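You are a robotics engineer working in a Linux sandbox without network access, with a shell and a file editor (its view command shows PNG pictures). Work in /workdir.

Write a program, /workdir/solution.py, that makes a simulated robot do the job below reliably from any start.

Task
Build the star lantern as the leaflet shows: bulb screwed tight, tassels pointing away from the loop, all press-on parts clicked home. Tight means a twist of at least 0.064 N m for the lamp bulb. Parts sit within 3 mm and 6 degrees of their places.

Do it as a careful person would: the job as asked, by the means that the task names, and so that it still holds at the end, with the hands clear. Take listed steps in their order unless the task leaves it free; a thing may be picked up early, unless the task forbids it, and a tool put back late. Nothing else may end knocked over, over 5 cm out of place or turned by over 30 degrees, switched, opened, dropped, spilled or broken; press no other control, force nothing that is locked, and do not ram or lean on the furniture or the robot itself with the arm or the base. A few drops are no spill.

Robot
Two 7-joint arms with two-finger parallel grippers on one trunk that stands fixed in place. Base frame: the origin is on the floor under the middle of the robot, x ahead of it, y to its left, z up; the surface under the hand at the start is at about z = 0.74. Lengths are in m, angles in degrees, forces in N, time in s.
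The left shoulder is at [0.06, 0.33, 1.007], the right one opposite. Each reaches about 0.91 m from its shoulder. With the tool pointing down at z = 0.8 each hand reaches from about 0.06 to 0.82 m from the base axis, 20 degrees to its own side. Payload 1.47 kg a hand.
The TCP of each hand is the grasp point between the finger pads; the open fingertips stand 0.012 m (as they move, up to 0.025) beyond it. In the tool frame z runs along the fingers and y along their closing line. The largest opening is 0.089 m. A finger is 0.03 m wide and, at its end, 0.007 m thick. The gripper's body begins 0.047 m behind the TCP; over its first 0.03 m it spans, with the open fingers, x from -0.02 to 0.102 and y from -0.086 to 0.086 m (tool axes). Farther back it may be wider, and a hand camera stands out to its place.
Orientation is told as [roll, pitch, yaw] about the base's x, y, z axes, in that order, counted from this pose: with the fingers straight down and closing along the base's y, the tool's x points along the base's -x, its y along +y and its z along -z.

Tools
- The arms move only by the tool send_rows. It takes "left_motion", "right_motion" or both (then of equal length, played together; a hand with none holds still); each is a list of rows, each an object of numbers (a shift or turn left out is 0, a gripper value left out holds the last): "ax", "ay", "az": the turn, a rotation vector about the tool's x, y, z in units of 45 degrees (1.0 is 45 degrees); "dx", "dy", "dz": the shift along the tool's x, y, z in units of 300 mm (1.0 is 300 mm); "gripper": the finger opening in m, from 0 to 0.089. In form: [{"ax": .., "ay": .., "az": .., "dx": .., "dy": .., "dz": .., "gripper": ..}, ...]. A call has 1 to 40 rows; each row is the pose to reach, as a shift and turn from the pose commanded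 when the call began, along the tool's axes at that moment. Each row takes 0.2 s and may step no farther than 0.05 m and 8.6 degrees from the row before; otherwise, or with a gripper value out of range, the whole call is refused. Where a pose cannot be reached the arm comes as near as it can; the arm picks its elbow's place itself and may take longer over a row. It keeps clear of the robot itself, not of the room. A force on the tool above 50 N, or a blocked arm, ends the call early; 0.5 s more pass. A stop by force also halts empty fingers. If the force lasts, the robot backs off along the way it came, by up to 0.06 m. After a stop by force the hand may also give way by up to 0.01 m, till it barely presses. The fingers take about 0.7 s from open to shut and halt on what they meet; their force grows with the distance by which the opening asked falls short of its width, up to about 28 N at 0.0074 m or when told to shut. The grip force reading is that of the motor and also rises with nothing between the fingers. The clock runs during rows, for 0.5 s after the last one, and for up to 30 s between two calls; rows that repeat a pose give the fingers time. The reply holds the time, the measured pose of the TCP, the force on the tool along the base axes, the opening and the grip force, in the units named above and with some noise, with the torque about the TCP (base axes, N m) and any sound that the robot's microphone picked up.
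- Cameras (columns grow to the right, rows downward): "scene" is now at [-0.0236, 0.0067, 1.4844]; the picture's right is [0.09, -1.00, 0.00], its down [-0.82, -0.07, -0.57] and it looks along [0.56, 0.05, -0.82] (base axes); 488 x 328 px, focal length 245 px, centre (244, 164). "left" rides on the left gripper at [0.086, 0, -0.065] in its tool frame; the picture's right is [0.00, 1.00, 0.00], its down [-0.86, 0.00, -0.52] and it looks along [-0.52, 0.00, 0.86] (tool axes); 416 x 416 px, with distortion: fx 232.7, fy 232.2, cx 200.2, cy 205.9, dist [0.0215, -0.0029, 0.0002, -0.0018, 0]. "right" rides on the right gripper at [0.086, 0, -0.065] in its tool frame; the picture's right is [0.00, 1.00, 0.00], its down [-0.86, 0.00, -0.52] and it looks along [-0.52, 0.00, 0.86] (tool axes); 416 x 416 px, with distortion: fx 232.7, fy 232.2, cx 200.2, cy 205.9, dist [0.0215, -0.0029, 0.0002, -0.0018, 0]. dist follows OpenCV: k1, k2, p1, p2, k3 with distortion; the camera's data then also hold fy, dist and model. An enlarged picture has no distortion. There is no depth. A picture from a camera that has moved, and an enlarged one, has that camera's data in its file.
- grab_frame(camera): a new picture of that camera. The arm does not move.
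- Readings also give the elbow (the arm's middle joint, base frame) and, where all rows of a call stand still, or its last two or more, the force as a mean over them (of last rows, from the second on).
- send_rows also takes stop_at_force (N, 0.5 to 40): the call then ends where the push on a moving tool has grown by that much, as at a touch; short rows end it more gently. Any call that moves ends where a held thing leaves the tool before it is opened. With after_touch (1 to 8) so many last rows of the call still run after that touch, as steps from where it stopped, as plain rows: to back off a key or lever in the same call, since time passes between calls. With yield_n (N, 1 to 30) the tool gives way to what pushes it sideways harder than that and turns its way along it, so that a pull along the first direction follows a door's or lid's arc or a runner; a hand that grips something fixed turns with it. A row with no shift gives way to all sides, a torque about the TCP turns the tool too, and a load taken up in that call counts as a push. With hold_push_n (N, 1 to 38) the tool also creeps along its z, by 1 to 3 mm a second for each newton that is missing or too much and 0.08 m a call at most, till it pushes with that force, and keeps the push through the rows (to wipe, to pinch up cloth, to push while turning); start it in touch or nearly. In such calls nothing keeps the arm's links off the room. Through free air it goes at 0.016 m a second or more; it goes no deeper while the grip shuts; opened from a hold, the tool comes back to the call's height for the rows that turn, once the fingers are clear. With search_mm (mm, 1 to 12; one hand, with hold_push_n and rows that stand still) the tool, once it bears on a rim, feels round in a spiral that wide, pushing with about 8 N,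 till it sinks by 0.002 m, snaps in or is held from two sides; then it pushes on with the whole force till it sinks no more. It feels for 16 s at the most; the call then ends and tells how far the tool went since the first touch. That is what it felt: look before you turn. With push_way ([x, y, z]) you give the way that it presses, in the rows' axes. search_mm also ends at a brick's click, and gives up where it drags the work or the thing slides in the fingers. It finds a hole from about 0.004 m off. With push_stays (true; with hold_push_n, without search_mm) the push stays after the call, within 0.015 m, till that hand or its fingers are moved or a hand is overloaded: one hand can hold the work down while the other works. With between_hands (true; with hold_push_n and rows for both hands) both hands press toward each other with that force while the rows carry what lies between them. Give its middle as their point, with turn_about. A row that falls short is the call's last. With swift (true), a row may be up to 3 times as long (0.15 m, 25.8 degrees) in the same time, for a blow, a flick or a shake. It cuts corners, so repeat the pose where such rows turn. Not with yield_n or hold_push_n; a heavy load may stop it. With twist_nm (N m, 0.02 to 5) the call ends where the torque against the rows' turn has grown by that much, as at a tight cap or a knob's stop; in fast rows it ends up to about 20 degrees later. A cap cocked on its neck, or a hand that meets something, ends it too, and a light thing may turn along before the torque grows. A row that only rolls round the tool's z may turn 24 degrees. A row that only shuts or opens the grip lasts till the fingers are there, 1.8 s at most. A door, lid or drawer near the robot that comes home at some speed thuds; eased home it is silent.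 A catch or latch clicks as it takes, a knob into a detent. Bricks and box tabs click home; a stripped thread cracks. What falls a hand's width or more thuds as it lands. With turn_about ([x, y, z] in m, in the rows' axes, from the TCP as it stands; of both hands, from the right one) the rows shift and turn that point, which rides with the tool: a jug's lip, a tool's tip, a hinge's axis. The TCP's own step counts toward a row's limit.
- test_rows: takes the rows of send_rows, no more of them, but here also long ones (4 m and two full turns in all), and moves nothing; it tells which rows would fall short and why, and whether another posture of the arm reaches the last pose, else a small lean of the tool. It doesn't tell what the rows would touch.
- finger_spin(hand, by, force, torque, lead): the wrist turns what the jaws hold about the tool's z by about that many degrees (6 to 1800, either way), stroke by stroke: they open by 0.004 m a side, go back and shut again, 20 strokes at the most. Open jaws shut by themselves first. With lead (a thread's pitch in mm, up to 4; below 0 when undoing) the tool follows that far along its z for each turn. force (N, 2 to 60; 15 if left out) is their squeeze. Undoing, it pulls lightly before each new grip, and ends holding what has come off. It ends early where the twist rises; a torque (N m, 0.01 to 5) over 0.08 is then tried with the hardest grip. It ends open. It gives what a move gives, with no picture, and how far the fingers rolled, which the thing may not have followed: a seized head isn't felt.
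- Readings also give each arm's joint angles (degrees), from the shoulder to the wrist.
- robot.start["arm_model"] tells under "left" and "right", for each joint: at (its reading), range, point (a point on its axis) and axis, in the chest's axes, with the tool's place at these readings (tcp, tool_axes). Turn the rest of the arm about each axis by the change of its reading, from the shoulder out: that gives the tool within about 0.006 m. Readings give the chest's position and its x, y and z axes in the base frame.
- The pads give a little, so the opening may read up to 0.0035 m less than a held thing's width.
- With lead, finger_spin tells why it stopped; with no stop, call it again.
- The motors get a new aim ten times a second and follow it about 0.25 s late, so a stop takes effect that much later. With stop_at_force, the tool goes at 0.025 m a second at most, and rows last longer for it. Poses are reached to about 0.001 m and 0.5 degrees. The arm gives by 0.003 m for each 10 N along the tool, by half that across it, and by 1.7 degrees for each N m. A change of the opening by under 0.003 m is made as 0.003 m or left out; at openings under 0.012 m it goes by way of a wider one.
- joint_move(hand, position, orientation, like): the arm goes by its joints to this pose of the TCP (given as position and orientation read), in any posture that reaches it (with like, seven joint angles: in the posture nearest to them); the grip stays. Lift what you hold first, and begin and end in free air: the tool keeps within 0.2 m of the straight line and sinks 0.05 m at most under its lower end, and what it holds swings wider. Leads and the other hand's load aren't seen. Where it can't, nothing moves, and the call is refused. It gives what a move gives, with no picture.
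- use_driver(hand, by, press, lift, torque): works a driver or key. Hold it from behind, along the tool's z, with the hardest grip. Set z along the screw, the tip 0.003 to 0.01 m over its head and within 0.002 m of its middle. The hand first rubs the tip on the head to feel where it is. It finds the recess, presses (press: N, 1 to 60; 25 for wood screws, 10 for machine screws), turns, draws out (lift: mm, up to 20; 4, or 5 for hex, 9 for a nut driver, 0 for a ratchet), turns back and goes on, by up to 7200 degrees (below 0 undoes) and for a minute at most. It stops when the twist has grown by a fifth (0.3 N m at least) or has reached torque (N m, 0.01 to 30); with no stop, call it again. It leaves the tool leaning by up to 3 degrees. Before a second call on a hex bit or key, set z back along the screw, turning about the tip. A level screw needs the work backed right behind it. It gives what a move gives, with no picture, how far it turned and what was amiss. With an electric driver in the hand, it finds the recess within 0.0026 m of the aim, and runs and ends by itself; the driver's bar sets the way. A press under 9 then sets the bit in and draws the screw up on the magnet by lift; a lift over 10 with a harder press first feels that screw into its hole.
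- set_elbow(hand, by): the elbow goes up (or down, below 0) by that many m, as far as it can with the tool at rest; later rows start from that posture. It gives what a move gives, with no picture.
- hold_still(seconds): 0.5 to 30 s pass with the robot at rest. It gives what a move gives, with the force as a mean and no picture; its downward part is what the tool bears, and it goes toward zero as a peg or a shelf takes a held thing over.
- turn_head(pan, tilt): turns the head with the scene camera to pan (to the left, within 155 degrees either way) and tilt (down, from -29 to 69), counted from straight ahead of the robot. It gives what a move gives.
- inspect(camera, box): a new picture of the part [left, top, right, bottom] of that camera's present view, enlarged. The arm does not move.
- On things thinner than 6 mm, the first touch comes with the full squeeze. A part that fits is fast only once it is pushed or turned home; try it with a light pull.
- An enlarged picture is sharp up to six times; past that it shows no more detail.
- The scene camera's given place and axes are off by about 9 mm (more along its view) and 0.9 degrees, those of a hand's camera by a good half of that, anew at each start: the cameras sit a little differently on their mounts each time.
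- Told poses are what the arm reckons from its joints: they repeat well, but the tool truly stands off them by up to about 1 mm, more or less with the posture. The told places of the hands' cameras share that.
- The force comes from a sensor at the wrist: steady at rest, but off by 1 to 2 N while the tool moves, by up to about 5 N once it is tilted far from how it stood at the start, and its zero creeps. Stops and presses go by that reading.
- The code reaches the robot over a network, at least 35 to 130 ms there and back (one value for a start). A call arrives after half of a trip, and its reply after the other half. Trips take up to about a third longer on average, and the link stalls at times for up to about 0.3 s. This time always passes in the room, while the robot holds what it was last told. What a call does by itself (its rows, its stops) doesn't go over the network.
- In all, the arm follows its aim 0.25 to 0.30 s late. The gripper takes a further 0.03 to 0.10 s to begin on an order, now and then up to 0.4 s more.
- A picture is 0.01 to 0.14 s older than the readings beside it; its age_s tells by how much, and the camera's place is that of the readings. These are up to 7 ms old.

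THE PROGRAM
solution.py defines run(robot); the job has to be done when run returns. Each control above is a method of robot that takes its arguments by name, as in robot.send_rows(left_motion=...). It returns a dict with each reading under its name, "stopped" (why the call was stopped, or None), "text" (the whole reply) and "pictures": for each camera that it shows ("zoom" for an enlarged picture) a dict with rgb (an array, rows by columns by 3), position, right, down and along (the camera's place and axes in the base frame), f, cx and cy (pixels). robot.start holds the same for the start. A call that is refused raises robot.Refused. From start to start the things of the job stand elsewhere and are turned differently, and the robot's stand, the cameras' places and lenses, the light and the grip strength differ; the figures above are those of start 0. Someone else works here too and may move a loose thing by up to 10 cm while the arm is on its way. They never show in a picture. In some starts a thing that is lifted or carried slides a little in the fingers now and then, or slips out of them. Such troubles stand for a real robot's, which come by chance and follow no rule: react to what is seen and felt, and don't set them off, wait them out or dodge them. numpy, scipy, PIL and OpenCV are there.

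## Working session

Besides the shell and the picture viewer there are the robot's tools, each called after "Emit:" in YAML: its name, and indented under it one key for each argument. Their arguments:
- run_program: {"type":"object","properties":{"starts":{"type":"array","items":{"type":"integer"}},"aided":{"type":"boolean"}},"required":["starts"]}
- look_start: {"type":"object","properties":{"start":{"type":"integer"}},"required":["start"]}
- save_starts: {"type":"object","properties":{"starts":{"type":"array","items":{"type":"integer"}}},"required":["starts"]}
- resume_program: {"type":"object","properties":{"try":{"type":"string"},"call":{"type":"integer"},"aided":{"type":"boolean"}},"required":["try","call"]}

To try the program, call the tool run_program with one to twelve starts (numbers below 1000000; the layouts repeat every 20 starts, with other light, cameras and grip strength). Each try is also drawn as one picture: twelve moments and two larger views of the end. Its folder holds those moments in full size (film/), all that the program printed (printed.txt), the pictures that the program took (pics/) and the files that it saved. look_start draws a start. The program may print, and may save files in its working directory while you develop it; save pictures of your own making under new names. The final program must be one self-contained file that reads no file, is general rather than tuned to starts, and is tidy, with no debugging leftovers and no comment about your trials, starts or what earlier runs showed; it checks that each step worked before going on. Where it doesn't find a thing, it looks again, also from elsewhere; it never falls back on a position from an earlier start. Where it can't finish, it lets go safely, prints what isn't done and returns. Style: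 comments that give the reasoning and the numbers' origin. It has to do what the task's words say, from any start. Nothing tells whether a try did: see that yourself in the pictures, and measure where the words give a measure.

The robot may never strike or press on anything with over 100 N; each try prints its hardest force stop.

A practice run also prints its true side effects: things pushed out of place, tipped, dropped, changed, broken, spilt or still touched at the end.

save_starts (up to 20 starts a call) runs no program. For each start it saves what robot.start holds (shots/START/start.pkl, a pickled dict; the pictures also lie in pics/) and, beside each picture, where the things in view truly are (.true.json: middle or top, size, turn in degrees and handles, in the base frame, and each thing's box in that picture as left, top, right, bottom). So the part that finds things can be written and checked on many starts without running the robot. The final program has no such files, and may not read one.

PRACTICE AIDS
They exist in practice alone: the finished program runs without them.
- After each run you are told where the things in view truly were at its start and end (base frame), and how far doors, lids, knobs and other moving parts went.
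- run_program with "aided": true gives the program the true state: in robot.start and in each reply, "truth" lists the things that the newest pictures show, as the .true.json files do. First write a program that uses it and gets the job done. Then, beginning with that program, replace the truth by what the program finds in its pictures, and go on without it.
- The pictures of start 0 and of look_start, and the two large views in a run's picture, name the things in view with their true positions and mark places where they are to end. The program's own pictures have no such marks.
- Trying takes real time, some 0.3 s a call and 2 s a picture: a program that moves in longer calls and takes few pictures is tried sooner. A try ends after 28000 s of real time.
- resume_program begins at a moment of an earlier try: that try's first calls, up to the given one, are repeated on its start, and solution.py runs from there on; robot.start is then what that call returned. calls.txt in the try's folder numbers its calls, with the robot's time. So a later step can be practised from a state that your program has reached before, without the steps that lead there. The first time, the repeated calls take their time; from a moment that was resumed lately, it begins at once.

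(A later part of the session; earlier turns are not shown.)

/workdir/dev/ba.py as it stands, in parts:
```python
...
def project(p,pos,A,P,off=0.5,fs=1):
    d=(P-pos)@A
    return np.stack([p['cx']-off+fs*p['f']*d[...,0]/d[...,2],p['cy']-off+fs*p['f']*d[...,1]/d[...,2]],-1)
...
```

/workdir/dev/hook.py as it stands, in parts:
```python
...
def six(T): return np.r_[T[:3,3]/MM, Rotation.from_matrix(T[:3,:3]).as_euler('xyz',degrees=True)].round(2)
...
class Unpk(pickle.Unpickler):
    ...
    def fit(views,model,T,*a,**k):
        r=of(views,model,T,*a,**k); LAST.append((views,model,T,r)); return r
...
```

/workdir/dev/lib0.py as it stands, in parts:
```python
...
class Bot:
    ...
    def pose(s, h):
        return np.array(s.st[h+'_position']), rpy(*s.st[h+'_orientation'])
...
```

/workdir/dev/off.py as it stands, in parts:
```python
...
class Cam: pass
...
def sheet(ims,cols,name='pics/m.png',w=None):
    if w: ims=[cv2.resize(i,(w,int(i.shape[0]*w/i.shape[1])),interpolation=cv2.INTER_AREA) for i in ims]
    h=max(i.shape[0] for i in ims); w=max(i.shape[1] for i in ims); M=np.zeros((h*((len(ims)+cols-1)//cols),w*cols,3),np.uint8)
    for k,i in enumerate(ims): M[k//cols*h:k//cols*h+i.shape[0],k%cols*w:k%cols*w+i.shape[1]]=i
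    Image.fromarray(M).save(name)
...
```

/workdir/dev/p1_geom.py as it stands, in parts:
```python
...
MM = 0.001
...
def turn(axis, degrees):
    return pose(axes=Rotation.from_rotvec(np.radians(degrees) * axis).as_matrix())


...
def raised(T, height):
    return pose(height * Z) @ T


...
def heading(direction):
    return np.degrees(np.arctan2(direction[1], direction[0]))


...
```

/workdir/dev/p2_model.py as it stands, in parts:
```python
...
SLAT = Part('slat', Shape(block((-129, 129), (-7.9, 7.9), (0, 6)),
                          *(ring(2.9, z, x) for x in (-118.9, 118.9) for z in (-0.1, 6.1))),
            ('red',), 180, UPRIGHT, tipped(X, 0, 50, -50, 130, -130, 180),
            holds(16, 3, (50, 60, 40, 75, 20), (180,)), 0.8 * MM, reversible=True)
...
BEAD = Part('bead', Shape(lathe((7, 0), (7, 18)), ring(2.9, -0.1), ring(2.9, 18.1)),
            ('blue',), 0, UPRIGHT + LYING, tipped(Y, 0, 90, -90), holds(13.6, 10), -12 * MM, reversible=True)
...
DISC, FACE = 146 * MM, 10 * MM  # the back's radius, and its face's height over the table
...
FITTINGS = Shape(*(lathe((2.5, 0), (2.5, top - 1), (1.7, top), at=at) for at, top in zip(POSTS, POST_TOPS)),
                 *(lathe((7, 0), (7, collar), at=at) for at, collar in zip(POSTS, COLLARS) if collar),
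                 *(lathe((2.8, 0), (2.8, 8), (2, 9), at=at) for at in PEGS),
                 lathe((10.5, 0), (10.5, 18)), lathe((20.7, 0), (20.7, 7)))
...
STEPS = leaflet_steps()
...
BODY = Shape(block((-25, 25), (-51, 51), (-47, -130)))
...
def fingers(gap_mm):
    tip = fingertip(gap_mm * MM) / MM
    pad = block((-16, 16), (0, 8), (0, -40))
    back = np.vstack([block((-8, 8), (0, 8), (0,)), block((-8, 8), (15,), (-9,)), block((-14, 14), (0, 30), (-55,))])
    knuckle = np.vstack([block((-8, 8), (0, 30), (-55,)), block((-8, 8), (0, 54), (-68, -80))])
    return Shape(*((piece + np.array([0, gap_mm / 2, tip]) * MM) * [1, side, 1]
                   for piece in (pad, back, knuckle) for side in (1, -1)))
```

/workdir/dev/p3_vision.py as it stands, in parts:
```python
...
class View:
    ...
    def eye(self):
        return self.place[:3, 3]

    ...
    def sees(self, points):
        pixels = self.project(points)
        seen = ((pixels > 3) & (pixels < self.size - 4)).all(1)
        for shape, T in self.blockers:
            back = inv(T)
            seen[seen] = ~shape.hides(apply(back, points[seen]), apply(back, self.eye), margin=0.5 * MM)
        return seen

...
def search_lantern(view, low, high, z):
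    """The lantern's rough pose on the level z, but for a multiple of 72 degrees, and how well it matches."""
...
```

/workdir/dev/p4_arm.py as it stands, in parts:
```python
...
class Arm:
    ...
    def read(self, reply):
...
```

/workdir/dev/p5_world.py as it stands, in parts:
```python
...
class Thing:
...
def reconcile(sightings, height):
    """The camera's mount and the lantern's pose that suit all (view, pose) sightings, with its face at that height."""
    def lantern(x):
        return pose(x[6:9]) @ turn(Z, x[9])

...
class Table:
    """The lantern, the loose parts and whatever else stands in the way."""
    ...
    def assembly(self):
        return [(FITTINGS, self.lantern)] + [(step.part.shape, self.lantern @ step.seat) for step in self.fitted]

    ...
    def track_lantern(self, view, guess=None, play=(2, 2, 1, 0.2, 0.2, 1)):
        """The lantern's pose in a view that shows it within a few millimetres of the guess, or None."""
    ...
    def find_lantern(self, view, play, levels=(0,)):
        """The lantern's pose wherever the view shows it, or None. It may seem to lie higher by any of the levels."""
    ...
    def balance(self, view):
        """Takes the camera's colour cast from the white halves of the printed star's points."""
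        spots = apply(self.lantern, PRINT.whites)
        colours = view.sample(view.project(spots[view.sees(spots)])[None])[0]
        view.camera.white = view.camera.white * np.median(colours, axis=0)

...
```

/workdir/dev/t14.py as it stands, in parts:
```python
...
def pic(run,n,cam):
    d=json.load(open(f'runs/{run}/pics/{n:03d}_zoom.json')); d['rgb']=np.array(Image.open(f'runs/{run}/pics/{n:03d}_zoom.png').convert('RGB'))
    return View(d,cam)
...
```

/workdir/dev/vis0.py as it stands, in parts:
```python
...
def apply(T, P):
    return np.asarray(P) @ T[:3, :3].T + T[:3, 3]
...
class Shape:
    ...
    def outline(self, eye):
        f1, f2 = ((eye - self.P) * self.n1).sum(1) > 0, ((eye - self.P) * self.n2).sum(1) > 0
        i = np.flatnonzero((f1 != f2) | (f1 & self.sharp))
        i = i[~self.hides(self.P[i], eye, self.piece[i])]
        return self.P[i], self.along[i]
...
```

```bash
cd /workdir && mkdir -p saved && cp -r runs/054_start347 saved/ && cat dev/off.py dev/t14.py dev/build.py dev/ed.py; sed -n 322,406p solution.py
```

```text
import glob,pickle,time,sys
exec(''.join(open(f).read() for f in sorted(glob.glob('/workdir/dev/p[0-9]_*.py')))); exec(open('/workdir/dev/hook.py').read())
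class Cam: pass
def load(f):
    d=pickle.load(open(f,'rb')); c=Cam(); c.name=d['cam']; c.mount=d['mount']; c.white=d['white']; v=View(d['pic'],c)
    if d.get('tool') is not None: v.blockers=[(fingers(round(d['gap']/MM)),d['tool']),(BODY,d['tool'])]
    return v,d
def sheet(ims,cols,name='pics/m.png',w=None):
    if w: ims=[cv2.resize(i,(w,int(i.shape[0]*w/i.shape[1])),interpolation=cv2.INTER_AREA) for i in ims]
    h=max(i.shape[0] for i in ims); w=max(i.shape[1] for i in ims); M=np.zeros((h*((len(ims)+cols-1)//cols),w*cols,3),np.uint8)
    for k,i in enumerate(ims): M[k//cols*h:k//cols*h+i.shape[0],k%cols*w:k%cols*w+i.shape[1]]=i
    Image.fromarray(M).save(name)
def label(im,t): im=im.copy(); cv2.putText(im,t,(4,16),0,0.5,(0,0,0),3); cv2.putText(im,t,(4,16),0,0.5,(255,255,255),1); return im
NAMES={'star slat':SLAT,'rosette':ROSETTE,'tassel':TASSEL,'centre star':STAR,'lamp shade':SHADE,'lamp bulb':BULB,'spacer bead':BEAD}
PAL={'red':(255,0,0),'orange':(255,140,0),'yellow':(255,255,0),'green':(0,200,0),'blue':(0,80,255),'magenta':(255,0,255),'white':(255,255,255),'brown':(110,60,20)}
Job.tried=[]; Job.askew=[]
Table.first=None
exec(open('/workdir/dev/off.py').read())
import json,os
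def pic(run,n,cam):
    d=json.load(open(f'runs/{run}/pics/{n:03d}_zoom.json')); d['rgb']=np.array(Image.open(f'runs/{run}/pics/{n:03d}_zoom.png').convert('RGB'))
    return View(d,cam)
def numbers(run): return sorted(int(os.path.basename(f).split('_')[0]) for f in glob.glob(f'runs/{run}/pics/*_zoom.json'))
if __name__=='__main__':
  job=restore('runs/041_start11/job042.pkl'); t=job.table; L=t.lantern
  for run in ('040_start11','041_start11'):
    ns=[n for n in numbers(run) if 10<n<50]
    for n in ns:
        c=Cam(); c.mount=np.eye(4); c.white=np.full(3,200.); v=pic(run,n,c)
        if v.size[0]!=416: continue
        T=t.find_lantern(v,(4,4,8,1,1,2))
        sc=None if T is None else fit([v],PRINT,T,(1,1,1,.2,.2,.2),reach=1*MM)[1]
        print(run,n,v.focal,(v.eye/MM).round(),None if T is None else six(T),sc)
import sys,glob
src=''.join(open(f).read() for f in sorted(glob.glob('/workdir/dev/p[0-9]_*.py')))
for h in sys.argv[1:]:
    if h.endswith('.pkl'): src+=f'\nRESUME="/workdir/{h}"\n'
    else: src+='\n\n'+open(f'/workdir/dev/{h}.py').read()
open('/workdir/solution.py','w').write(src)
compile(src,'solution.py','exec')
def sub(f,a,b):
    f='/workdir/dev/'+f; s=open(f).read(); assert s.count(a)==1,(f,a[:60],s.count(a)); open(f,'w').write(s.replace(a,b))
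def between(f,a,b,new):
    f='/workdir/dev/'+f; s=open(f).read(); assert s.count(a)==1,(f,a,s.count(a)); i=s.index(a); j=s.index(b,i+1); open(f,'w').write(s[:i]+new+s[j:])
P1,P2,P3,P4,P5,P6,H='p1_geom.py p2_model.py p3_vision.py p4_arm.py p5_world.py p6_job.py hook.py'.split()
class Print:
    """The pattern on the lantern's face: a star, and 40 dots of 4 mm radius round the rim."""
    star = np.array([polar((125, 47.7)[k % 2], 36 * k) for k in range(10)]) * MM
    dots = np.array([polar(138, 9 * k) for k in range(40)]) * MM
    whites = np.array([polar(r, 72 * k + a) for k in range(5)
                       for r, a in ((50, -12), (65, -7), (80, -4), (45, -20))]) * MM

    def __init__(self):
        marks = [(dot + polar(4 * MM, a), polar(1, a + 90)) for dot in self.dots for a in range(0, 360, 30)]
        for a, b in zip(self.star, np.roll(self.star, -1, axis=0)):
            marks += [(a + (b - a) * t, (b - a) / norm(b - a)) for t in np.linspace(0.1, 0.9, 20)]
        self.marks, self.along = np.array(marks).transpose(1, 0, 2)

    def outline(self, eye):
        """All edges run anticlockwise round what is pale."""
        return self.marks, self.along

    def patches(self, colours):
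        """The convex patches that have one of the colours: each point of the star is half yellow, half white."""
        halves = [np.array([0 * X, self.star[k], self.star[k - 9]]) for k in range(10)]
        dots = [dot + lathe((4, 0)) for dot in self.dots]
        return [patch for k, patch in enumerate(halves + dots) if ('yellow', 'white')[k % 2] in colours]

    def green(self, cell):
        """A map of the face: 1 where it is green, -1 where it is pale and just outside it."""
        size = int((DISC + 10 * MM) / cell)
        x, y = np.mgrid[-size:size + 1, -size:size + 1] * cell
        face = np.where(np.hypot(x, y) < DISC, 1, -1 * (np.hypot(x, y) < size * cell)).astype(np.float32)
        for corners in [self.star] + [dot + lathe((4, 0)) for dot in self.dots]:
            cv2.fillPoly(face, [((corners[:, 1::-1] / cell + size) * 16).astype(np.int32)], -1, shift=4)
        return face


PRINT = Print()

# ---------------------------------------------------------------------------------------------
# The hand, in tool axes, as measured in side views

PAD = 16 * MM  # half a finger's width
OPENING, RELEASE = 12 * MM, 8 * MM  # by how much the fingers open wider than a part, to take it and to let go
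BODY = Shape(block((-25, 25), (-51, 51), (-47, -130)))
BULK = Shape(*BODY.pieces, block((-60, -30), (-18, 18), (-85, -130)),      # the box on its back
             np.vstack([block((70, 108), (-16, 16), (-80, -95)), block((94,), (-16, 16), (-64,)),
                        block((30,), (-8, 8), (-130,))]),                  # the camera on its stalk
             lathe((45, -130), (50, -190), (105, -215), (105, -290)))      # the wrist


def fingertip(gap):
    """How far the fingertips stand beyond the TCP: they swing on links of 55 mm."""
    return 0.012 + np.sqrt(0.055 ** 2 - (0.035465 - (0.0889 - gap) / 2) ** 2) - 0.04204


@functools.cache
def fingers(gap_mm):
    tip = fingertip(gap_mm * MM) / MM
    pad = block((-16, 16), (0, 8), (0, -40))
    back = np.vstack([block((-8, 8), (0, 8), (0,)), block((-8, 8), (15,), (-9,)), block((-14, 14), (0, 30), (-55,))])
    knuckle = np.vstack([block((-8, 8), (0, 30), (-55,)), block((-8, 8), (0, 54), (-68, -80))])
    return Shape(*((piece + np.array([0, gap_mm / 2, tip]) * MM) * [1, side, 1]
                   for piece in (pad, back, knuckle) for side in (1, -1)))


# ---------------------------------------------------------------------------------------------
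# Seeing

# Hue (degrees) and saturation once the white of the lantern's print has been made neutral.
# Each entry: the range of hues, the least saturation and the least brightness. The table's saturation
# stays under 0.25.
COLOURS = {'red': (345, 372, 0.4, 0.1), 'orange': (12, 33, 0.45, 0.45), 'yellow': (33, 62, 0.4, 0.3),
           'green': (100, 190, 0.3, 0.1), 'blue': (195, 250, 0.35, 0.1), 'magenta': (305, 345, 0.35, 0.1),
           'brown': (8, 34, 0.33, 0.1)}


def coloured(image, colours):
    hue, saturation, value = cv2.split(cv2.cvtColor(image.astype(np.float32), cv2.COLOR_RGB2HSV))
    found = np.zeros(hue.shape, bool)
    for colour in colours:
        if colour == 'white':
            found |= (value > 0.55) & ((saturation < 0.055) | ((hue > 150) & (saturation < 0.3)))
        elif colour == 'grey':
            found |= (value > 0.25) & (saturation < 0.3)
        else:
            low, high, vivid, bright = COLOURS[colour]
            found |= ((hue - low) % 360 < high - low) & (saturation > vivid) & (value > bright)
    return found
```

```bash
cd /workdir && sed -n 695,935p solution.py; sed -n 1367,1556p solution.py
```

```text
def search_space(views, charts, shape, low, high):
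    """The few poses, of all there are in a box, in which a shape best covers the 1s of each view's chart.

    Poses drawn at random climb by ever smaller random steps.
    """
    def merit(points):
        pixels = [view.project(points).round().astype(int).clip(0, view.size - 1) for view in views]
        return sum(chart[at[..., 1], at[..., 0]] for chart, at in zip(charts, pixels)) / len(views)

    def rated(places, axes):
        points = places[..., None, :] + probes @ np.swapaxes(axes, -1, -2)
        return np.where(points[..., 2] > low[2], merit(points).clip(-0.45) ** 3, -0.5).mean(-1)

    random = np.random.default_rng(0)
    probes = (random.choice(shape.cloud, 80) - shape.middle) * random.uniform(0.5, 2, (80, 1)).clip(0, 1)
    probes -= np.sign(probes) * np.minimum(np.abs(probes), MM)  # inside the shape, most of them just so
    spots = np.mgrid[tuple(slice(a, b, 4 * MM) for a, b in zip(low, high))].reshape(3, -1).T
    spots = spots[merit(spots) > 0.45]
    if not len(spots):
        return []
    places, axes = random.choice(spots, 20000), Rotation.random(20000, random).as_matrix()
    kept = np.argsort(-rated(places, axes))[:300]
    places, axes, rows = places[kept], axes[kept], np.arange(300)
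    for scale in np.geomspace(1, 0.12, 16):
        steps = random.normal(size=(16, 300, 6)) * scale * np.r_[np.ptp(probes, axis=0) / 12 + MM, 4 * MM / shape.radii]
        steps[0] = 0
        places = places + (axes @ steps[..., :3, None])[..., 0]
        axes = axes @ Rotation.from_rotvec(steps[..., 3:].reshape(-1, 3)).as_matrix().reshape(16, 300, 3, 3)
        best = rated(places, axes).argmax(0)
        places, axes = places[best, rows], axes[best, rows]
    merits, found = rated(places, axes), []
    for k in np.argsort(-merits):
        T = pose(places[k], axes[k]) @ pose(-shape.middle)
        cloud = apply(T, shape.cloud)
        if merits[k] > max(0.1, merits.max() - 0.15) and len(found) < 4 and all(
                KDTree(apply(U, shape.cloud)).query(cloud)[0].mean() > 2.5 * MM for U in found):
            found.append(T)
    return found


# ---------------------------------------------------------------------------------------------
# Moving

class Chain:
    """An arm's kinematics, from the model that the robot gives."""

    def __init__(self, model, chest):
        self.zero, self.limits = np.array(model['at']), np.array(model['range'])
        self.points = apply(chest, model['point'])
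        self.axes = np.array(model['axis']) @ chest[:3, :3].T
        self.axes /= norm(self.axes, axis=1, keepdims=True)
        self.tool = chest @ pose(model['tcp'], Rotation.from_matrix(np.array(model['tool_axes']).T).as_matrix())
        self.cross = np.array([np.cross(np.eye(3), axis) for axis in self.axes])

    def forward(self, joints):
        """The tool's pose and its Jacobian, with a radian counted as 0.2 m."""
        angles = np.radians(joints - self.zero)[:, None, None]
        turns = np.eye(3) + np.sin(angles) * self.cross + (1 - np.cos(angles)) * self.cross @ self.cross
        R, t = np.eye(3), np.zeros(3)
        points, axes = np.empty((2, 7, 3))
        for k in range(7):
            points[k], axes[k] = R @ self.points[k] + t, R @ self.axes[k]
            R = R @ turns[k]
            t = points[k] - R @ self.points[k]
        T = pose(t, R) @ self.tool
        return T, np.c_[np.cross(axes, T[:3, 3] - points), 0.2 * axes].T

    def inverse(self, T, joints):
        """The joint angles for T near the given ones, or None. The third, the elbow's swivel, stays."""
        joints, free = np.array(joints, float), [0, 1, 3, 4, 5, 6]
        for _ in range(25):
            now, jacobian = self.forward(joints)
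            miss = np.r_[(T - now)[:3, 3], 0.2 * Rotation.from_matrix(T[:3, :3] @ now[:3, :3].T).as_rotvec()]
            if norm(miss) < 0.2 * MM:
                return (joints + 180) % 360 - 180
            J = jacobian[:, free]
            change = np.degrees(np.linalg.solve(J.T @ J + 1e-5 * np.eye(6), J.T @ miss))
            joints[free] += change * min(1, 25 / np.abs(change).max())
        return None

    def strain(self, joints):
        """0 for an easy posture, rising toward joint limits and singular postures, where rows fail."""
        if joints is None:
            return np.inf
        room = np.minimum(joints - self.limits[:, 0], self.limits[:, 1] - joints).min()
        agility = np.linalg.svd(self.forward(joints)[1], compute_uv=False)[-1]
        if room < 6 or agility < 0.03:
            return np.inf
        return max(0, 1 - room / 25) * 3 + max(0, 1 - agility / 0.075) * 5

    def posture(self, *poses):
        """The easiest elbow-up posture that reaches all poses in turn: its strain, and the first's angles."""
        wrists = [apply(T, -0.247 * Z) - self.points[0] for T in poses]  # the wrist is 0.247 m behind the TCP
        best = np.inf, None
        if max(map(norm, wrists)) > 0.76:
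            return best
        for swivel in (0, 25, -25, 50, -50, 75, -75):
            if best[0] <= abs(swivel) / 50:
                break
            seed = np.array([np.sign(self.axes[0, 2]) * heading(wrists[0]) - swivel, 0, swivel, 130, 0, 50, 0])
            seed[6] = min(range(-180, 180, 60), key=lambda a: apart(self.forward(np.r_[seed[:6], a])[0], poses[0])[1])
            first = self.inverse(poses[0], seed)
            strain = self.strain(first)
            for T in poses[1:]:
                if strain < best[0]:
                    joints = self.inverse(T, first)
                    strain = max(strain, self.strain(joints))
                    if strain < np.inf and np.abs(joints - first).max() > 60:
                        strain = np.inf
            if strain + abs(swivel) / 50 < best[0]:
                best = strain + abs(swivel) / 50, first
        return best


class Arm:
    """One arm. Rows count from the pose last commanded, not the one reached, so that is kept as aim."""

    def __init__(self, link, name):
        self.link, self.name, self.camera = link, name, Camera(link, name)
        chest = pose(link.start['chest position'], np.array(link.start['chest axes']).T)
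        self.chain = Chain(link.start['arm_model'][name], chest)
        self.shoulder = self.chain.points[0]
        self.held = None  # the part in the fingers, and its pose in tool axes
        self.trail = []   # where that part has been carried: the places to search if it gets lost
        self.read(link.start)
        self.aim = self.pose
        self.lens = inv(self.pose) @ self.camera.whole.told

    def read(self, reply):
        axes = Rotation.from_euler('xyz', reply[f'{self.name}_orientation'], degrees=True).as_matrix()
        self.pose = pose(reply[f'{self.name}_position'], axes) @ DOWN
        self.joints = np.array(reply[f'{self.name}_joint angles'])
        self.force = np.array(reply[f'{self.name}_wrist_force'])
        self.gap = reply[f'{self.name}_finger_gap']
        self.stopped, self.text = reply['stopped'], reply['text']
        if self.held:
            part, grip = self.held
            self.trail.append(apply(self.pose @ grip, part.shape.middle))
            if self.gap < 2 * MM or 'left the tool' in (self.stopped or ''):
                self.held, self.aim = None, self.pose
                raise Trouble(f'the {part.name} slipped out of the fingers')

    def lowest(self, T):
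        """The height of the lowest corner of the fingers, or of what they hold, with the tool at T."""
        corners = [fingers(round(self.gap / MM)).corners]
        if self.held:
            corners.append(apply(self.held[1], self.held[0].shape.corners))
        return apply(T, np.vstack(corners))[:, 2].min()

    def send(self, poses, gap=None, **options):
        rows = []
        for T in poses:
            numbers = motion(inv(self.aim) @ T) / np.repeat([0.3, np.pi / 4], 3)
            rows.append(dict(zip(('dx', 'dy', 'dz', 'ax', 'ay', 'az'), numbers.tolist())))
            if gap is not None:
                rows[-1]['gripper'] = float(gap)
        self.read(self.link.call('send_rows', **{f'{self.name}_motion': rows}, **options))
        self.aim = poses[-1]

    def slide(self, T, step=0.02, **options):
        """Goes straight to T in rows of step. Returns False if a touch that was asked for ended it."""
        start = self.aim
        distance, angle = apart(start, T)
        count = int(np.clip(np.ceil(max(distance / step, angle / 5)), 1, 40))
        way = (T - start)[:3, 3]
        rotation = motion(inv(start) @ T)[3:]
        self.send([pose(way * t) @ start @ nudge(np.r_[0, 0, 0, rotation * t])
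                   for t in np.arange(1, count + 1) / count], **options)
        if 'left the tool' in (self.stopped or ''):  # empty fingers have come off what they touched
            self.aim = self.pose
            return self.slide(T, step, **options)
        touched = bool(self.stopped) and 'stop_at_force' in options and 'measured one' not in self.stopped
        if touched:  # the aim is left on the line, about where the tool got to
            share = (self.pose - start)[:3, 3] @ way / max(distance ** 2, 1e-9)
            self.aim = pose(way * share) @ start @ nudge(np.r_[0, 0, 0, rotation * np.clip(share, 0, 1)])
        elif self.stopped or apart(self.aim, self.pose)[0] > 20 * MM or 'out of reach' in self.text:
            self.aim = self.pose
            raise Trouble(f'the {self.name} arm could not follow: {self.stopped}')
        return not touched

    def swing(self, T, joints):
        """Goes to T by the joints."""
        angles = Rotation.from_matrix((T @ DOWN)[:3, :3]).as_euler('xyz', degrees=True)
        for _ in range(2):  # a long swing may end a few millimetres short
            self.read(self.link.call('joint_move', hand=self.name, position=T[:3, 3].tolist(),
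                                     orientation=angles.tolist(), like=joints.tolist()))
            self.aim = self.pose
            if self.stopped:
                break
            if apart(T, self.pose)[0] < 3 * MM:
                self.aim = T
                return
        raise Trouble(f'the {self.name} arm was stopped on its way: {self.stopped}')

    def lower(self, T, force=4):
        """Goes to T at 8 mm a second, slowly enough to stop gently at a touch. Returns False if it did."""
        return self.slide(T, 1.6 * MM, stop_at_force=force)

    def feel_for_hole(self):
        """Feels round in a spiral, pushing straight down, until the held part sinks."""
        self.send([self.aim] * 3, hold_push_n=9, search_mm=4, push_way=(-self.aim[2, :3]).tolist())
        self.aim = self.pose

    def rise(self, height):
        """Goes straight up until all that the hand has is above that height."""
        if self.lowest(self.aim) < height - MM:
            self.slide(raised(self.aim, height - self.lowest(self.aim)))

    def set_gap(self, gap):
        if abs(gap - self.gap) > 3 * MM:
            self.send([self.aim], np.clip(gap, 0, 0.089))

    def let_go(self):
        self.held = None
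        self.set_gap(self.gap + RELEASE)

    def bear_down(self, limit, idle):
        """Pushes down in steps until a snap or limit newtons over the idle force, then eases off.

        The arm gives by 0.3 to 0.8 mm a newton. No part has more than 10 mm to go.
        """
        snaps, start = self.link.snaps, self.pose
        for _ in range(20):
            lacking = limit - (self.force - idle)[2]
            if self.link.snaps > snaps or lacking < 2 or (start - self.pose)[2, 3] > 10 * MM:
                break
            step = np.clip(0.3 * lacking, 1, 2.5) * MM
            self.send([raised(self.aim, -step / 2), raised(self.aim, -step)])
            if self.stopped:
                self.aim = self.pose
                break
        self.slide(raised(self.aim, (self.pose - self.aim)[2, 3]))

    def look(self, points=None):
        """A picture from the hand's camera: whole, or enlarged round the points."""
        place = self.pose @ self.lens @ self.camera.mount
        view = self.camera.look() if points is None else self.camera.zoom(points, place)
        view.blockers = [(fingers(round(self.gap / MM)), self.pose), (BODY, self.pose)]
        return view


class Job:
    def __init__(self, robot):
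        self.link = Link(robot)
        self.arms = self.left, self.right = Arm(self.link, 'left'), Arm(self.link, 'right')
        self.table = Table(self.arms)
        self.scene = Camera(self.link, 'scene')
        self.parked = set()
        self.stock, self.trail = 1, []  # how many parts of the present kind should be found, and where to start
        self.tried = []                 # the tool's poses in grips that have not got the part any farther
        self.origin = None              # the tool's pose as it took the part that it holds
        self.askew = []                 # the steps whose parts have snapped on askew

    # ----- getting about

    def headroom(self, arm, T, points):
        """The room that a travelling hand has at T, with what it holds. It keeps 40 mm off the table."""
        return min(self.table.clearance(T, arm.gap, points, arm.held), arm.lowest(T) - self.table.height - 0.04,
                   fingers(round(arm.gap / MM)).distance(apply(inv(T), points)))

    def way_is_clear(self, arm, postures, points, margin):
        """Whether the hand passes everything by the margin as the joints turn evenly from posture to posture.

        Only close to the first and the last it may have as little room as it has there.
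        """
        ends = [arm.chain.forward(postures[k])[0] for k in (0, -1)]
        rooms = [self.headroom(arm, T, points) - 2 * MM for T in ends]
        for start, end in itertools.pairwise(postures):
            count = int(np.abs(end - start).max() / 3) + 3
            path = [arm.chain.forward(joints)[0] for joints in np.linspace(start, end, count)]
            places = np.array([T[:3, 3] for T in path])
            if (norm(places - np.linspace(places[0], places[-1], count), axis=1).max() > 0.18
                    or places[:, 2].min() < places[[0, -1], 2].min() - 0.04):
                return False  # joint_move would take another way than this one
            for T in path:
                needed = min(margin, *(room + 10 * margin * apart(T, U)[0] for room, U in zip(rooms, ends)))
                if self.headroom(arm, T, points) < needed:
                    return False
        return True

    def ways(self, arm, T, joints):
        """Ways to T in that posture, as lists of poses with their postures: straight, higher, nearer the robot."""
        for up, back in ((0, 0), (0.04, 0), (0.1, 0), (0.1, 0.1), (0.2, 0.15), (0.2, 0.25), (0.1, -0.1), (0.2, -0.15)):
            for pieces in (1, 2, 3):
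                legs, way, start = [], [], arm.joints
                for U, near in ((arm.aim, arm.joints), (T, joints)):
                    out = (U[:3, 3] - arm.shoulder) * [1, 1, 0]
                    U = pose(up * Z - out / norm(out) * min(max(norm(out) - 0.35, 0), back)) @ U
                    legs.append((U, arm.chain.inverse(U, near)))
                for U, end in [leg for leg in legs if up and arm.chain.strain(leg[1]) < np.inf] + [(T, joints)]:
                    share = pieces if np.abs(end - start).max() > 45 else 1
                    way += [(arm.chain.forward(q)[0], q) for q in np.linspace(start, end, share + 1)[1:-1]] + [(U, end)]
                    start = end
                yield way

    def travel(self, arm, T, joints):
        """Takes the hand to T by the first way that is clear. The robot refuses those that come near itself."""
        self.parked.discard(arm)
        points = self.table.obstacles()
        for margin in (20 * MM, 8 * MM, 2 * MM):
            for way in self.ways(arm, T, joints):
                if self.way_is_clear(arm, [arm.joints] + [q for _, q in way], points, margin):
                    with contextlib.suppress(Refusal):
                        for U, q in way:
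                            arm.swing(U, q)
                        return
        raise Trouble(f'no clear way for the {arm.name} arm')

    def choose(self, arm, options, start=None):
        """The cheapest of (cost, poses) options, with the posture's strain and the way there added."""
        start = arm.joints if start is None else start
        best = np.inf, None, None
        for cost, poses in sorted(options, key=lambda option: option[0]):
            if cost >= best[0]:
                break
            strain, joints = arm.chain.posture(*poses)
            strain += 80 * max(0, 0.35 - norm(poses[0][:2, 3] - arm.shoulder[:2] * [1, -1]))  # the other arm is there
            if joints is not None and cost + strain + np.abs(joints - start).max() / 200 < best[0]:
                best = cost + strain + np.abs(joints - start).max() / 200, poses, joints
        return best

    def visit(self, arm, poses, costs=itertools.repeat(0)):
        """Takes the hand to the cheapest and easiest of the poses."""
        points = self.table.obstacles()
        _, chosen, joints = self.choose(arm, [(cost, [T]) for cost, T in zip(costs, poses)
                                              if self.table.clearance(T, arm.gap, points) > 0.02])
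        if chosen is None:
            raise Trouble(f'out of the {arm.name} arm\'s reach')
        self.travel(arm, chosen[0], joints)

    def park(self, arm):
        """Beside its own shoulder a hand is out of the other's way and out of the head's view."""
        if arm not in self.parked:
            spot = [0.15, 1.85 * arm.shoulder[1], self.table.height + 0.26]
            self.visit(arm, [pose(spot) @ turn(Z, a) @ DOWN for a in range(0, 360, 45)])
            self.parked.add(arm)

    def use(self, arm):
        self.park(self.left if arm is self.right else self.right)

    def go_handiest(self, options, gap):
        """Takes the arm that does it best to the first pose of the cheapest option. Returns it, and the poses."""
        choices = [(self.choose(arm, options), arm) for arm in self.arms]
        (_, poses, joints), arm = min(choices, key=lambda choice: choice[0][0] + (choice[1] in self.parked))
        if poses is None:
            raise Trouble('neither arm can get at it')
        self.use(arm)
        arm.set_gap(gap)
        self.travel(arm, poses[0], joints)
        return arm, poses

    def facing(self, arm, target, distance, yaw, tilt=0):
        """The tool's pose in which its camera looks at the target from that distance."""
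        T = turn(Z, yaw) @ turn(Y, tilt) @ DOWN
        return pose(target - apply(T @ arm.lens, distance * Z)) @ T

    def face(self, arm, spot, sides, leans, views=()):
        """Takes the hand to where its camera looks at a spot in about one of the directions, unlike the views."""
        ways = list(itertools.product(sides, (0.23, 0.28), (0, 25, -25, 50, -50), leans))
        poses = [self.facing(arm, spot, distance, side + yaw, lean) for side, distance, yaw, lean in ways]
        costs = [(yaw / 40) ** 2 + (lean / 25) ** 2
                 + 9 * any(apart(T @ arm.lens, view.place)[0] < 0.08 for view in views)
                 for T, (_, _, yaw, lean) in zip(poses, ways)]
        self.visit(arm, poses, costs)

    # ----- learning the scene

    def scene_view(self, low, high):
        corners = block((low[0], high[0]), (low[1], high[1]), (self.table.height,)) / MM
        return self.scene.zoom(corners, self.scene.whole.place)

    def calibrate(self, arm):
        """Finds how the hand's camera sits on its mount: from all sides it must show the same lantern."""
        self.use(arm)
        table, sightings = self.table, []
        centre = table.lantern[:3, 3]
        outward = heading(centre - arm.shoulder)
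        levels = np.arange(-21, 22, 7) * MM  # along its view the camera may be off by a good 15 mm
        for yaw, lean in ((60, 0), (120, 30), (180, 0), (240, 30), (300, 0), (90, -15), (270, -15)):
            with contextlib.suppress(Trouble):
                if len(sightings) < 5:
                    self.visit(arm, [self.facing(arm, centre, 0.26, outward + yaw, lean)])
                    view = arm.look()
                    if (T := table.find_lantern(view, (4, 4, 6, 1, 1, 2), levels)) is not None:
                        sightings.append((view, T))
        views = [view for view, _ in sightings]
        for _ in range(2):  # with the mount roughly right, the fits start closer and know what the hand hides
            arm.camera.mount, table.lantern = reconcile(sightings, table.height + FACE)
            sightings = [(view, T) for view in views
                         if (T := table.track_lantern(view, play=(2, 2, 2, 1, 1, 1))) is not None]
        if sum(apart(T, table.lantern)[0] < 2 * MM for _, T in sightings) < 3:
            raise Trouble(f'the views of the {arm.name} hand do not agree')
        table.balance(sightings[0][0])

    def spot_lantern(self):
        """Finds the lantern with the head's camera, turning the head if need be. Returns the view."""
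        for arm in self.arms:
            self.park(arm)
        for pan, down in ((0, 55), (20, 50), (-20, 50), (0, 62)):
            self.link.call('turn_head', pan=pan, tilt=down)
            self.scene.look()
            view = self.scene_view((0.25, -0.35), (0.85, 0.35))
            T = self.table.find_lantern(view, (5, 5, 10, 1, 1, 2))
            if T is not None:
                self.table.lantern = T
                return view
        raise Trouble('the lantern was not found')

    def prepare(self):
        table = self.table
        first, seen = self.spot_lantern(), table.lantern
        view = self.scene_view(seen[:3, 3] - [0.2, 0.3, 0], seen[:3, 3] + [0.42, 0.3, 0])
        table.balance(view)
        table.find_leaflet(view)
        for arm in self.arms:
            self.calibrate(arm)
        table.first = table.lantern
        # The head's camera is set right by the lantern as the hands have measured it.
        for arm in self.arms:
            self.park(arm)
        seen = table.find_lantern(self.scene_view((0.25, -0.35), (0.85, 0.35)), (5, 5, 10, 1, 1, 2))
        if seen is None:
            raise Trouble('the lantern was not found again')
        self.scene.mount = inv(first.told) @ table.lantern @ inv(turned_like(seen, table.lantern)) @ first.place
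        for area in self.survey():
            table.find_clutter(*area)
        for corner in np.array([[0.3, -0.5, 0], [0.3, 0.5, 0]]):  # the shoulders hide these from the head
            if any(table.missing(part) for part in PARTS if (part is SLAT) == (corner[1] > 0)):
                table.gather(*((view, corner - 0.18, corner + 0.18) for view in self.views_round(corner, 0.2)))
        table.laid_out = [Thing(thing.part, thing.pose) for thing in table.loose]
```

```bash
cd /workdir && sed -n 1,200p dev/hook.py | grep -n "def " ; cat > dev/t21.py <<'EOF'
# offline rebuild of a plain run's cameras: calib(run, numbers) -> camera, table
__name__='x'
exec(open('/workdir/dev/t14.py').read())
def tool_of(v):
    r=np.array([0,1,0.]); d=np.array([-0.857,0,-0.515]); a=np.array([-0.515,0,0.857])
    return v.told@inv(pose([0.086,0,-0.065],Rotation.from_matrix(np.c_[r,d,a]).as_matrix()))
def hand(run,n,c,gap=89):
    v=pic(run,n,c); T=tool_of(v); v.blockers=[(fingers(gap),T),(BODY,T)]; return v
def calib(run,ns,t=None):
    c=Cam(); c.mount=np.eye(4); c.white=np.full(3,200.)
    if t is None:
        t=Table([]); t.walls=np.zeros((0,3))
    s=[]
    for n in ns:
        v=hand(run,n,c); T=t.find_lantern(v,(4,4,6,1,1,2),np.arange(-21,22,7)*MM)
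        if T is not None: s.append((v,T))
    vs=[v for v,_ in s]
    for _ in range(2):
        c.mount,t.lantern=reconcile(s,t.height+FACE)
        s=[(v,T) for v in vs if (T:=t.track_lantern(v,play=(2,2,2,1,1,1))) is not None]
    t.balance(s[0][0]); t.first=t.lantern
    return c,t
EOF
cat > /tmp/a.py <<'EOF'
exec(open('/workdir/dev/t21.py').read())
run='054_start347'
L,t=calib(run,[14,16,19,21,24]); R,t=calib(run,[30,32,35,37,40],t)
print(six(L.mount),six(R.mount),L.white,R.white,six(t.lantern))
t.fitted=STEPS[:6]
v=hand(run,236,L,24); T=t.find_lantern(v,(3,3,1,.2,.2,2)); print(six(T)); t.lantern=T
for n in (252,259,265):
    v=hand(run,n,R,22 if n==265 else 13); T=t.track_lantern(v); print(n,None if T is None else six(T)); t.lantern=T
step=STEPS[6]; seat=t.lantern@step.seat; v.blockers+=t.assembly()
for h in (-2,0,2,4):
    T,s=fit([v],BEAD.shape,raised(seat,h*MM),(0.4,0.4,2,1,1,3)); print(h,six(inv(seat)@T),s)
    m,al=BEAD.shape.outline(apply(inv(T),v.eye)); print(len(m),v.sees(apply(T,m)).sum())
pickle.dump((L.__dict__,R.__dict__,t.lantern),open('saved/347.pkl','wb'))
im=cv2.resize(v.raw,None,fx=8,fy=8,interpolation=cv2.INTER_CUBIC); p=(v.project(apply(seat,m))+0.5)*8
im2=im.copy()
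for q,s in zip(p,v.sees(apply(seat,m))): cv2.circle(im2,tuple(q.astype(int)),1,(255,255,0) if s else (255,0,0),-1)
c=p.mean(0).astype(int); sheet([i[c[1]-250:c[1]+250,c[0]-250:c[0]+250] for i in (im,im2)],2)
EOF
python /tmp/a.py
```

```text
6:    def __init__(s, r, n=0): s._r=r; s.n=s.n0=n; s.start=r.start; s.Refused=r.Refused; s.truth={}; s.clock=0; s.last=None
7:    def __getattr__(s, name):
9:        def g(**kw):
22:def log(*a): open('log.txt','a').write(f'[{SPY.n} {SPY.clock:.0f}s] '+' '.join(map(str,a))+'\n')
23:def six(T): return np.r_[T[:3,3]/MM, Rotation.from_matrix(T[:3,:3]).as_euler('xyz',degrees=True)].round(2)
24:def draw(view, items, sc=2):
34:    def persistent_id(s,o):
40:    def reducer_override(s,o):
44:    def persistent_load(s,k): return globals().get('SPY') if k=='robot' else CLASSES[k[6:]] if k.startswith('class ') else SHARED[k]
45:def save(o,name):
47:def restore(name): return Unpk(open(name,'rb')).load()
48:def wrap(cls,name,after=None,before=None):
50:    def g(self,*a,**k):
56:def instrument():
59:    def locate(views,part,guesses,reach=4*MM):
64:    def fit(views,model,T,*a,**k):
66:    def shot(tag,view,items):
68:    def plan_done(j,p,c,step):
71:    def held(j,r,c,arm):
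74:    def lant(j,r,c,view):
77:    def chk(j,r,c,arm,step):
81:    def fallen(t,r,c,part,views,spot,reach,hints=None,more=()):
85:    def roomier(t,r,c):
90:    def low(arm,r,c,T,force=4): log('  lower',r,'short by',(arm.pose-T)[:3,3]/MM,'F',arm.force)
92:    def bear(arm,r,c,limit,idle): log('  bear',limit,'went',(arm.pose-c)[:3,3]/MM,'F',arm.force)
95:    def rev(t,r,c,view,low,high):
100:    def ti(self,*a):
104:    def start(j,step,snaps):
109:def final(robot):
124:def run(robot):
[-4.37 -0.45  4.54  0.18 -0.3  -0.32] [ 1.36  2.03  6.21  0.07 -0.27  0.06] [207.38 207.63 184.22] [196.54 189.45 165.91] [568.03  48.38 750.12   0.     0.    -0.11]
[566.92  48.87 749.73  -0.03  -0.04  -0.15]
252 [566.46  48.35 749.96   0.01  -0.07  -0.13]
259 [566.61  48.32 750.2    0.06  -0.11  -0.11]
265 NoneTraceback (most recent call last):
  File "/tmp/a.py", line 9, in <module>
    step=STEPS[6]; seat=t.lantern@step.seat; v.blockers+=t.assembly()
                        ~~~~~~~~~^~~~~~~~~~
ValueError: matmul: Input operand 0 does not have enough dimensions (has 0, gufunc core with signature (n?,k),(k,m?)->(n?,m?) requires 1)
```

View /workdir/pics/m.png

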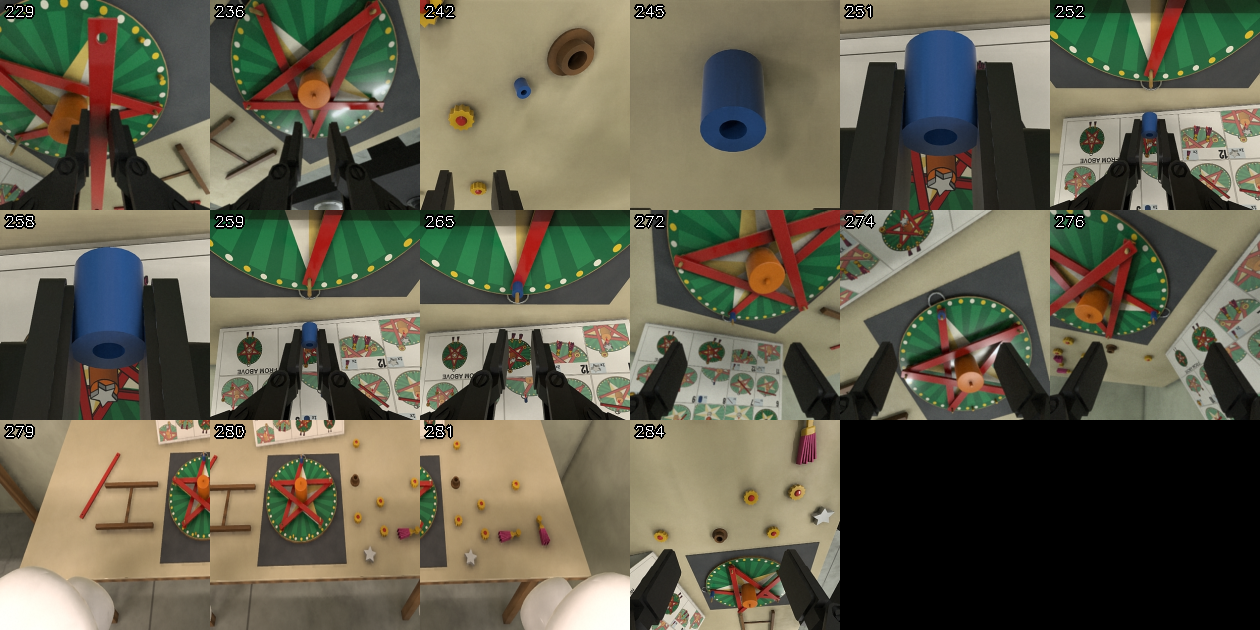

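```bash
cd /workdir && cat > /tmp/a.py <<'EOF'
exec(open('/workdir/dev/t21.py').read())
run='054_start347'
L,t=calib(run,[14,16,19,21,24]); R,t=calib(run,[30,32,35,37,40],t)
t.fitted=STEPS[:6]
v=hand(run,236,L,24); T=t.find_lantern(v,(3,3,1,.2,.2,2)); print(six(T)); t.lantern=T
for n in (252,259):
    v=hand(run,n,R,13); T=t.track_lantern(v); print(n,None if T is None else six(T)); t.lantern=T
pickle.dump((L.__dict__,R.__dict__,t.lantern),open('saved/347.pkl','wb'))
v=hand(run,265,R,22)
T,s=search_lantern(v,(0.15,-0.45),(0.9,0.45),t.height+FACE); print('search',six(T),s)
T=t.find_lantern(v,(3,3,1,.2,.2,2)); print(265,None if T is None else six(T))
for k in range(5):
    U=T@turn(Z,72*k)
    models = [(FITTINGS, np.eye(4))] + [(SLAT.shape, step.seat) for step in t.fitted if step.part is SLAT]
    print(k,heading(U[:,0]).round(),[round(fit([v], shape, U @ seat, [0.01] * 6, reach=0)[1],2) for shape, seat in models])
t.lantern=T
step=STEPS[6]; seat=t.lantern@step.seat; v.blockers+=t.assembly()
for h in (-2,0,2,4):
    T,s=fit([v],BEAD.shape,raised(seat,h*MM),(0.4,0.4,2,1,1,3)); print(h,six(inv(seat)@T),s)
    m,al=BEAD.shape.outline(apply(inv(T),v.eye)); print(len(m),v.sees(apply(T,m)).sum())
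for n in (272,274,276):
  for c in (L,R):
    w=hand(run,n,c); T=t.track_lantern(w); print(n,None if T is None else six(T))
ims=[]
for n in (252,259,265): ims.append(cv2.resize(hand(run,n,R).raw,None,fx=1,fy=1))
sheet(ims,3)
EOF
python /tmp/a.py
```

```text
[566.92  48.87 749.73  -0.03  -0.04  -0.15]
252 [566.46  48.35 749.96   0.01  -0.07  -0.13]
259 [566.61  48.32 750.2    0.06  -0.11  -0.11]
search [560.  55. 750.   0.   0.   0.] 0.22103341
265 [560.04  53.48 750.48   0.05   0.   -71.43]
0 -71.0 [np.float64(0.46), 0.0, 0.0, np.float64(0.36), np.float64(0.38)]
1 1.0 [np.float64(0.62), np.float64(0.35), 0.0, 0.0, 0.0]
2 73.0 [np.float64(0.44), 0.0, np.float64(0.23), np.float64(0.4), 0.0]
3 145.0 [np.float64(0.47), 0.0, 0.0, 0.0, np.float64(0.39)]
4 -143.0 [np.float64(0.22), np.float64(0.25), np.float64(0.36), 0.0, 0.0]
-2 [ 0. -0. -2. -0.  0. -0.] 0.0
108 0
0 [ 0. -0.  0. -0.  0. -0.] 0.0
108 0
2 [-0.  0.  2. -0.  0. -0.] 0.0
108 0
4 [-0.  0.  4. -0.  0. -0.] 0.0
108 0
272 [560.9   54.05 749.7   -0.02  -0.01 -71.24]
272 [561.67  61.27 750.72   0.15   0.07 -44.51]
274 [560.6   54.09 749.63   0.04  -0.04 -71.36]
274 [555.32  50.83 749.33  -0.08  -0.07 -71.72]
276 [560.62  53.96 749.95   0.02   0.01 -71.36]
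276 [567.19  53.64 750.49   0.23  -0.06 -71.55]
```

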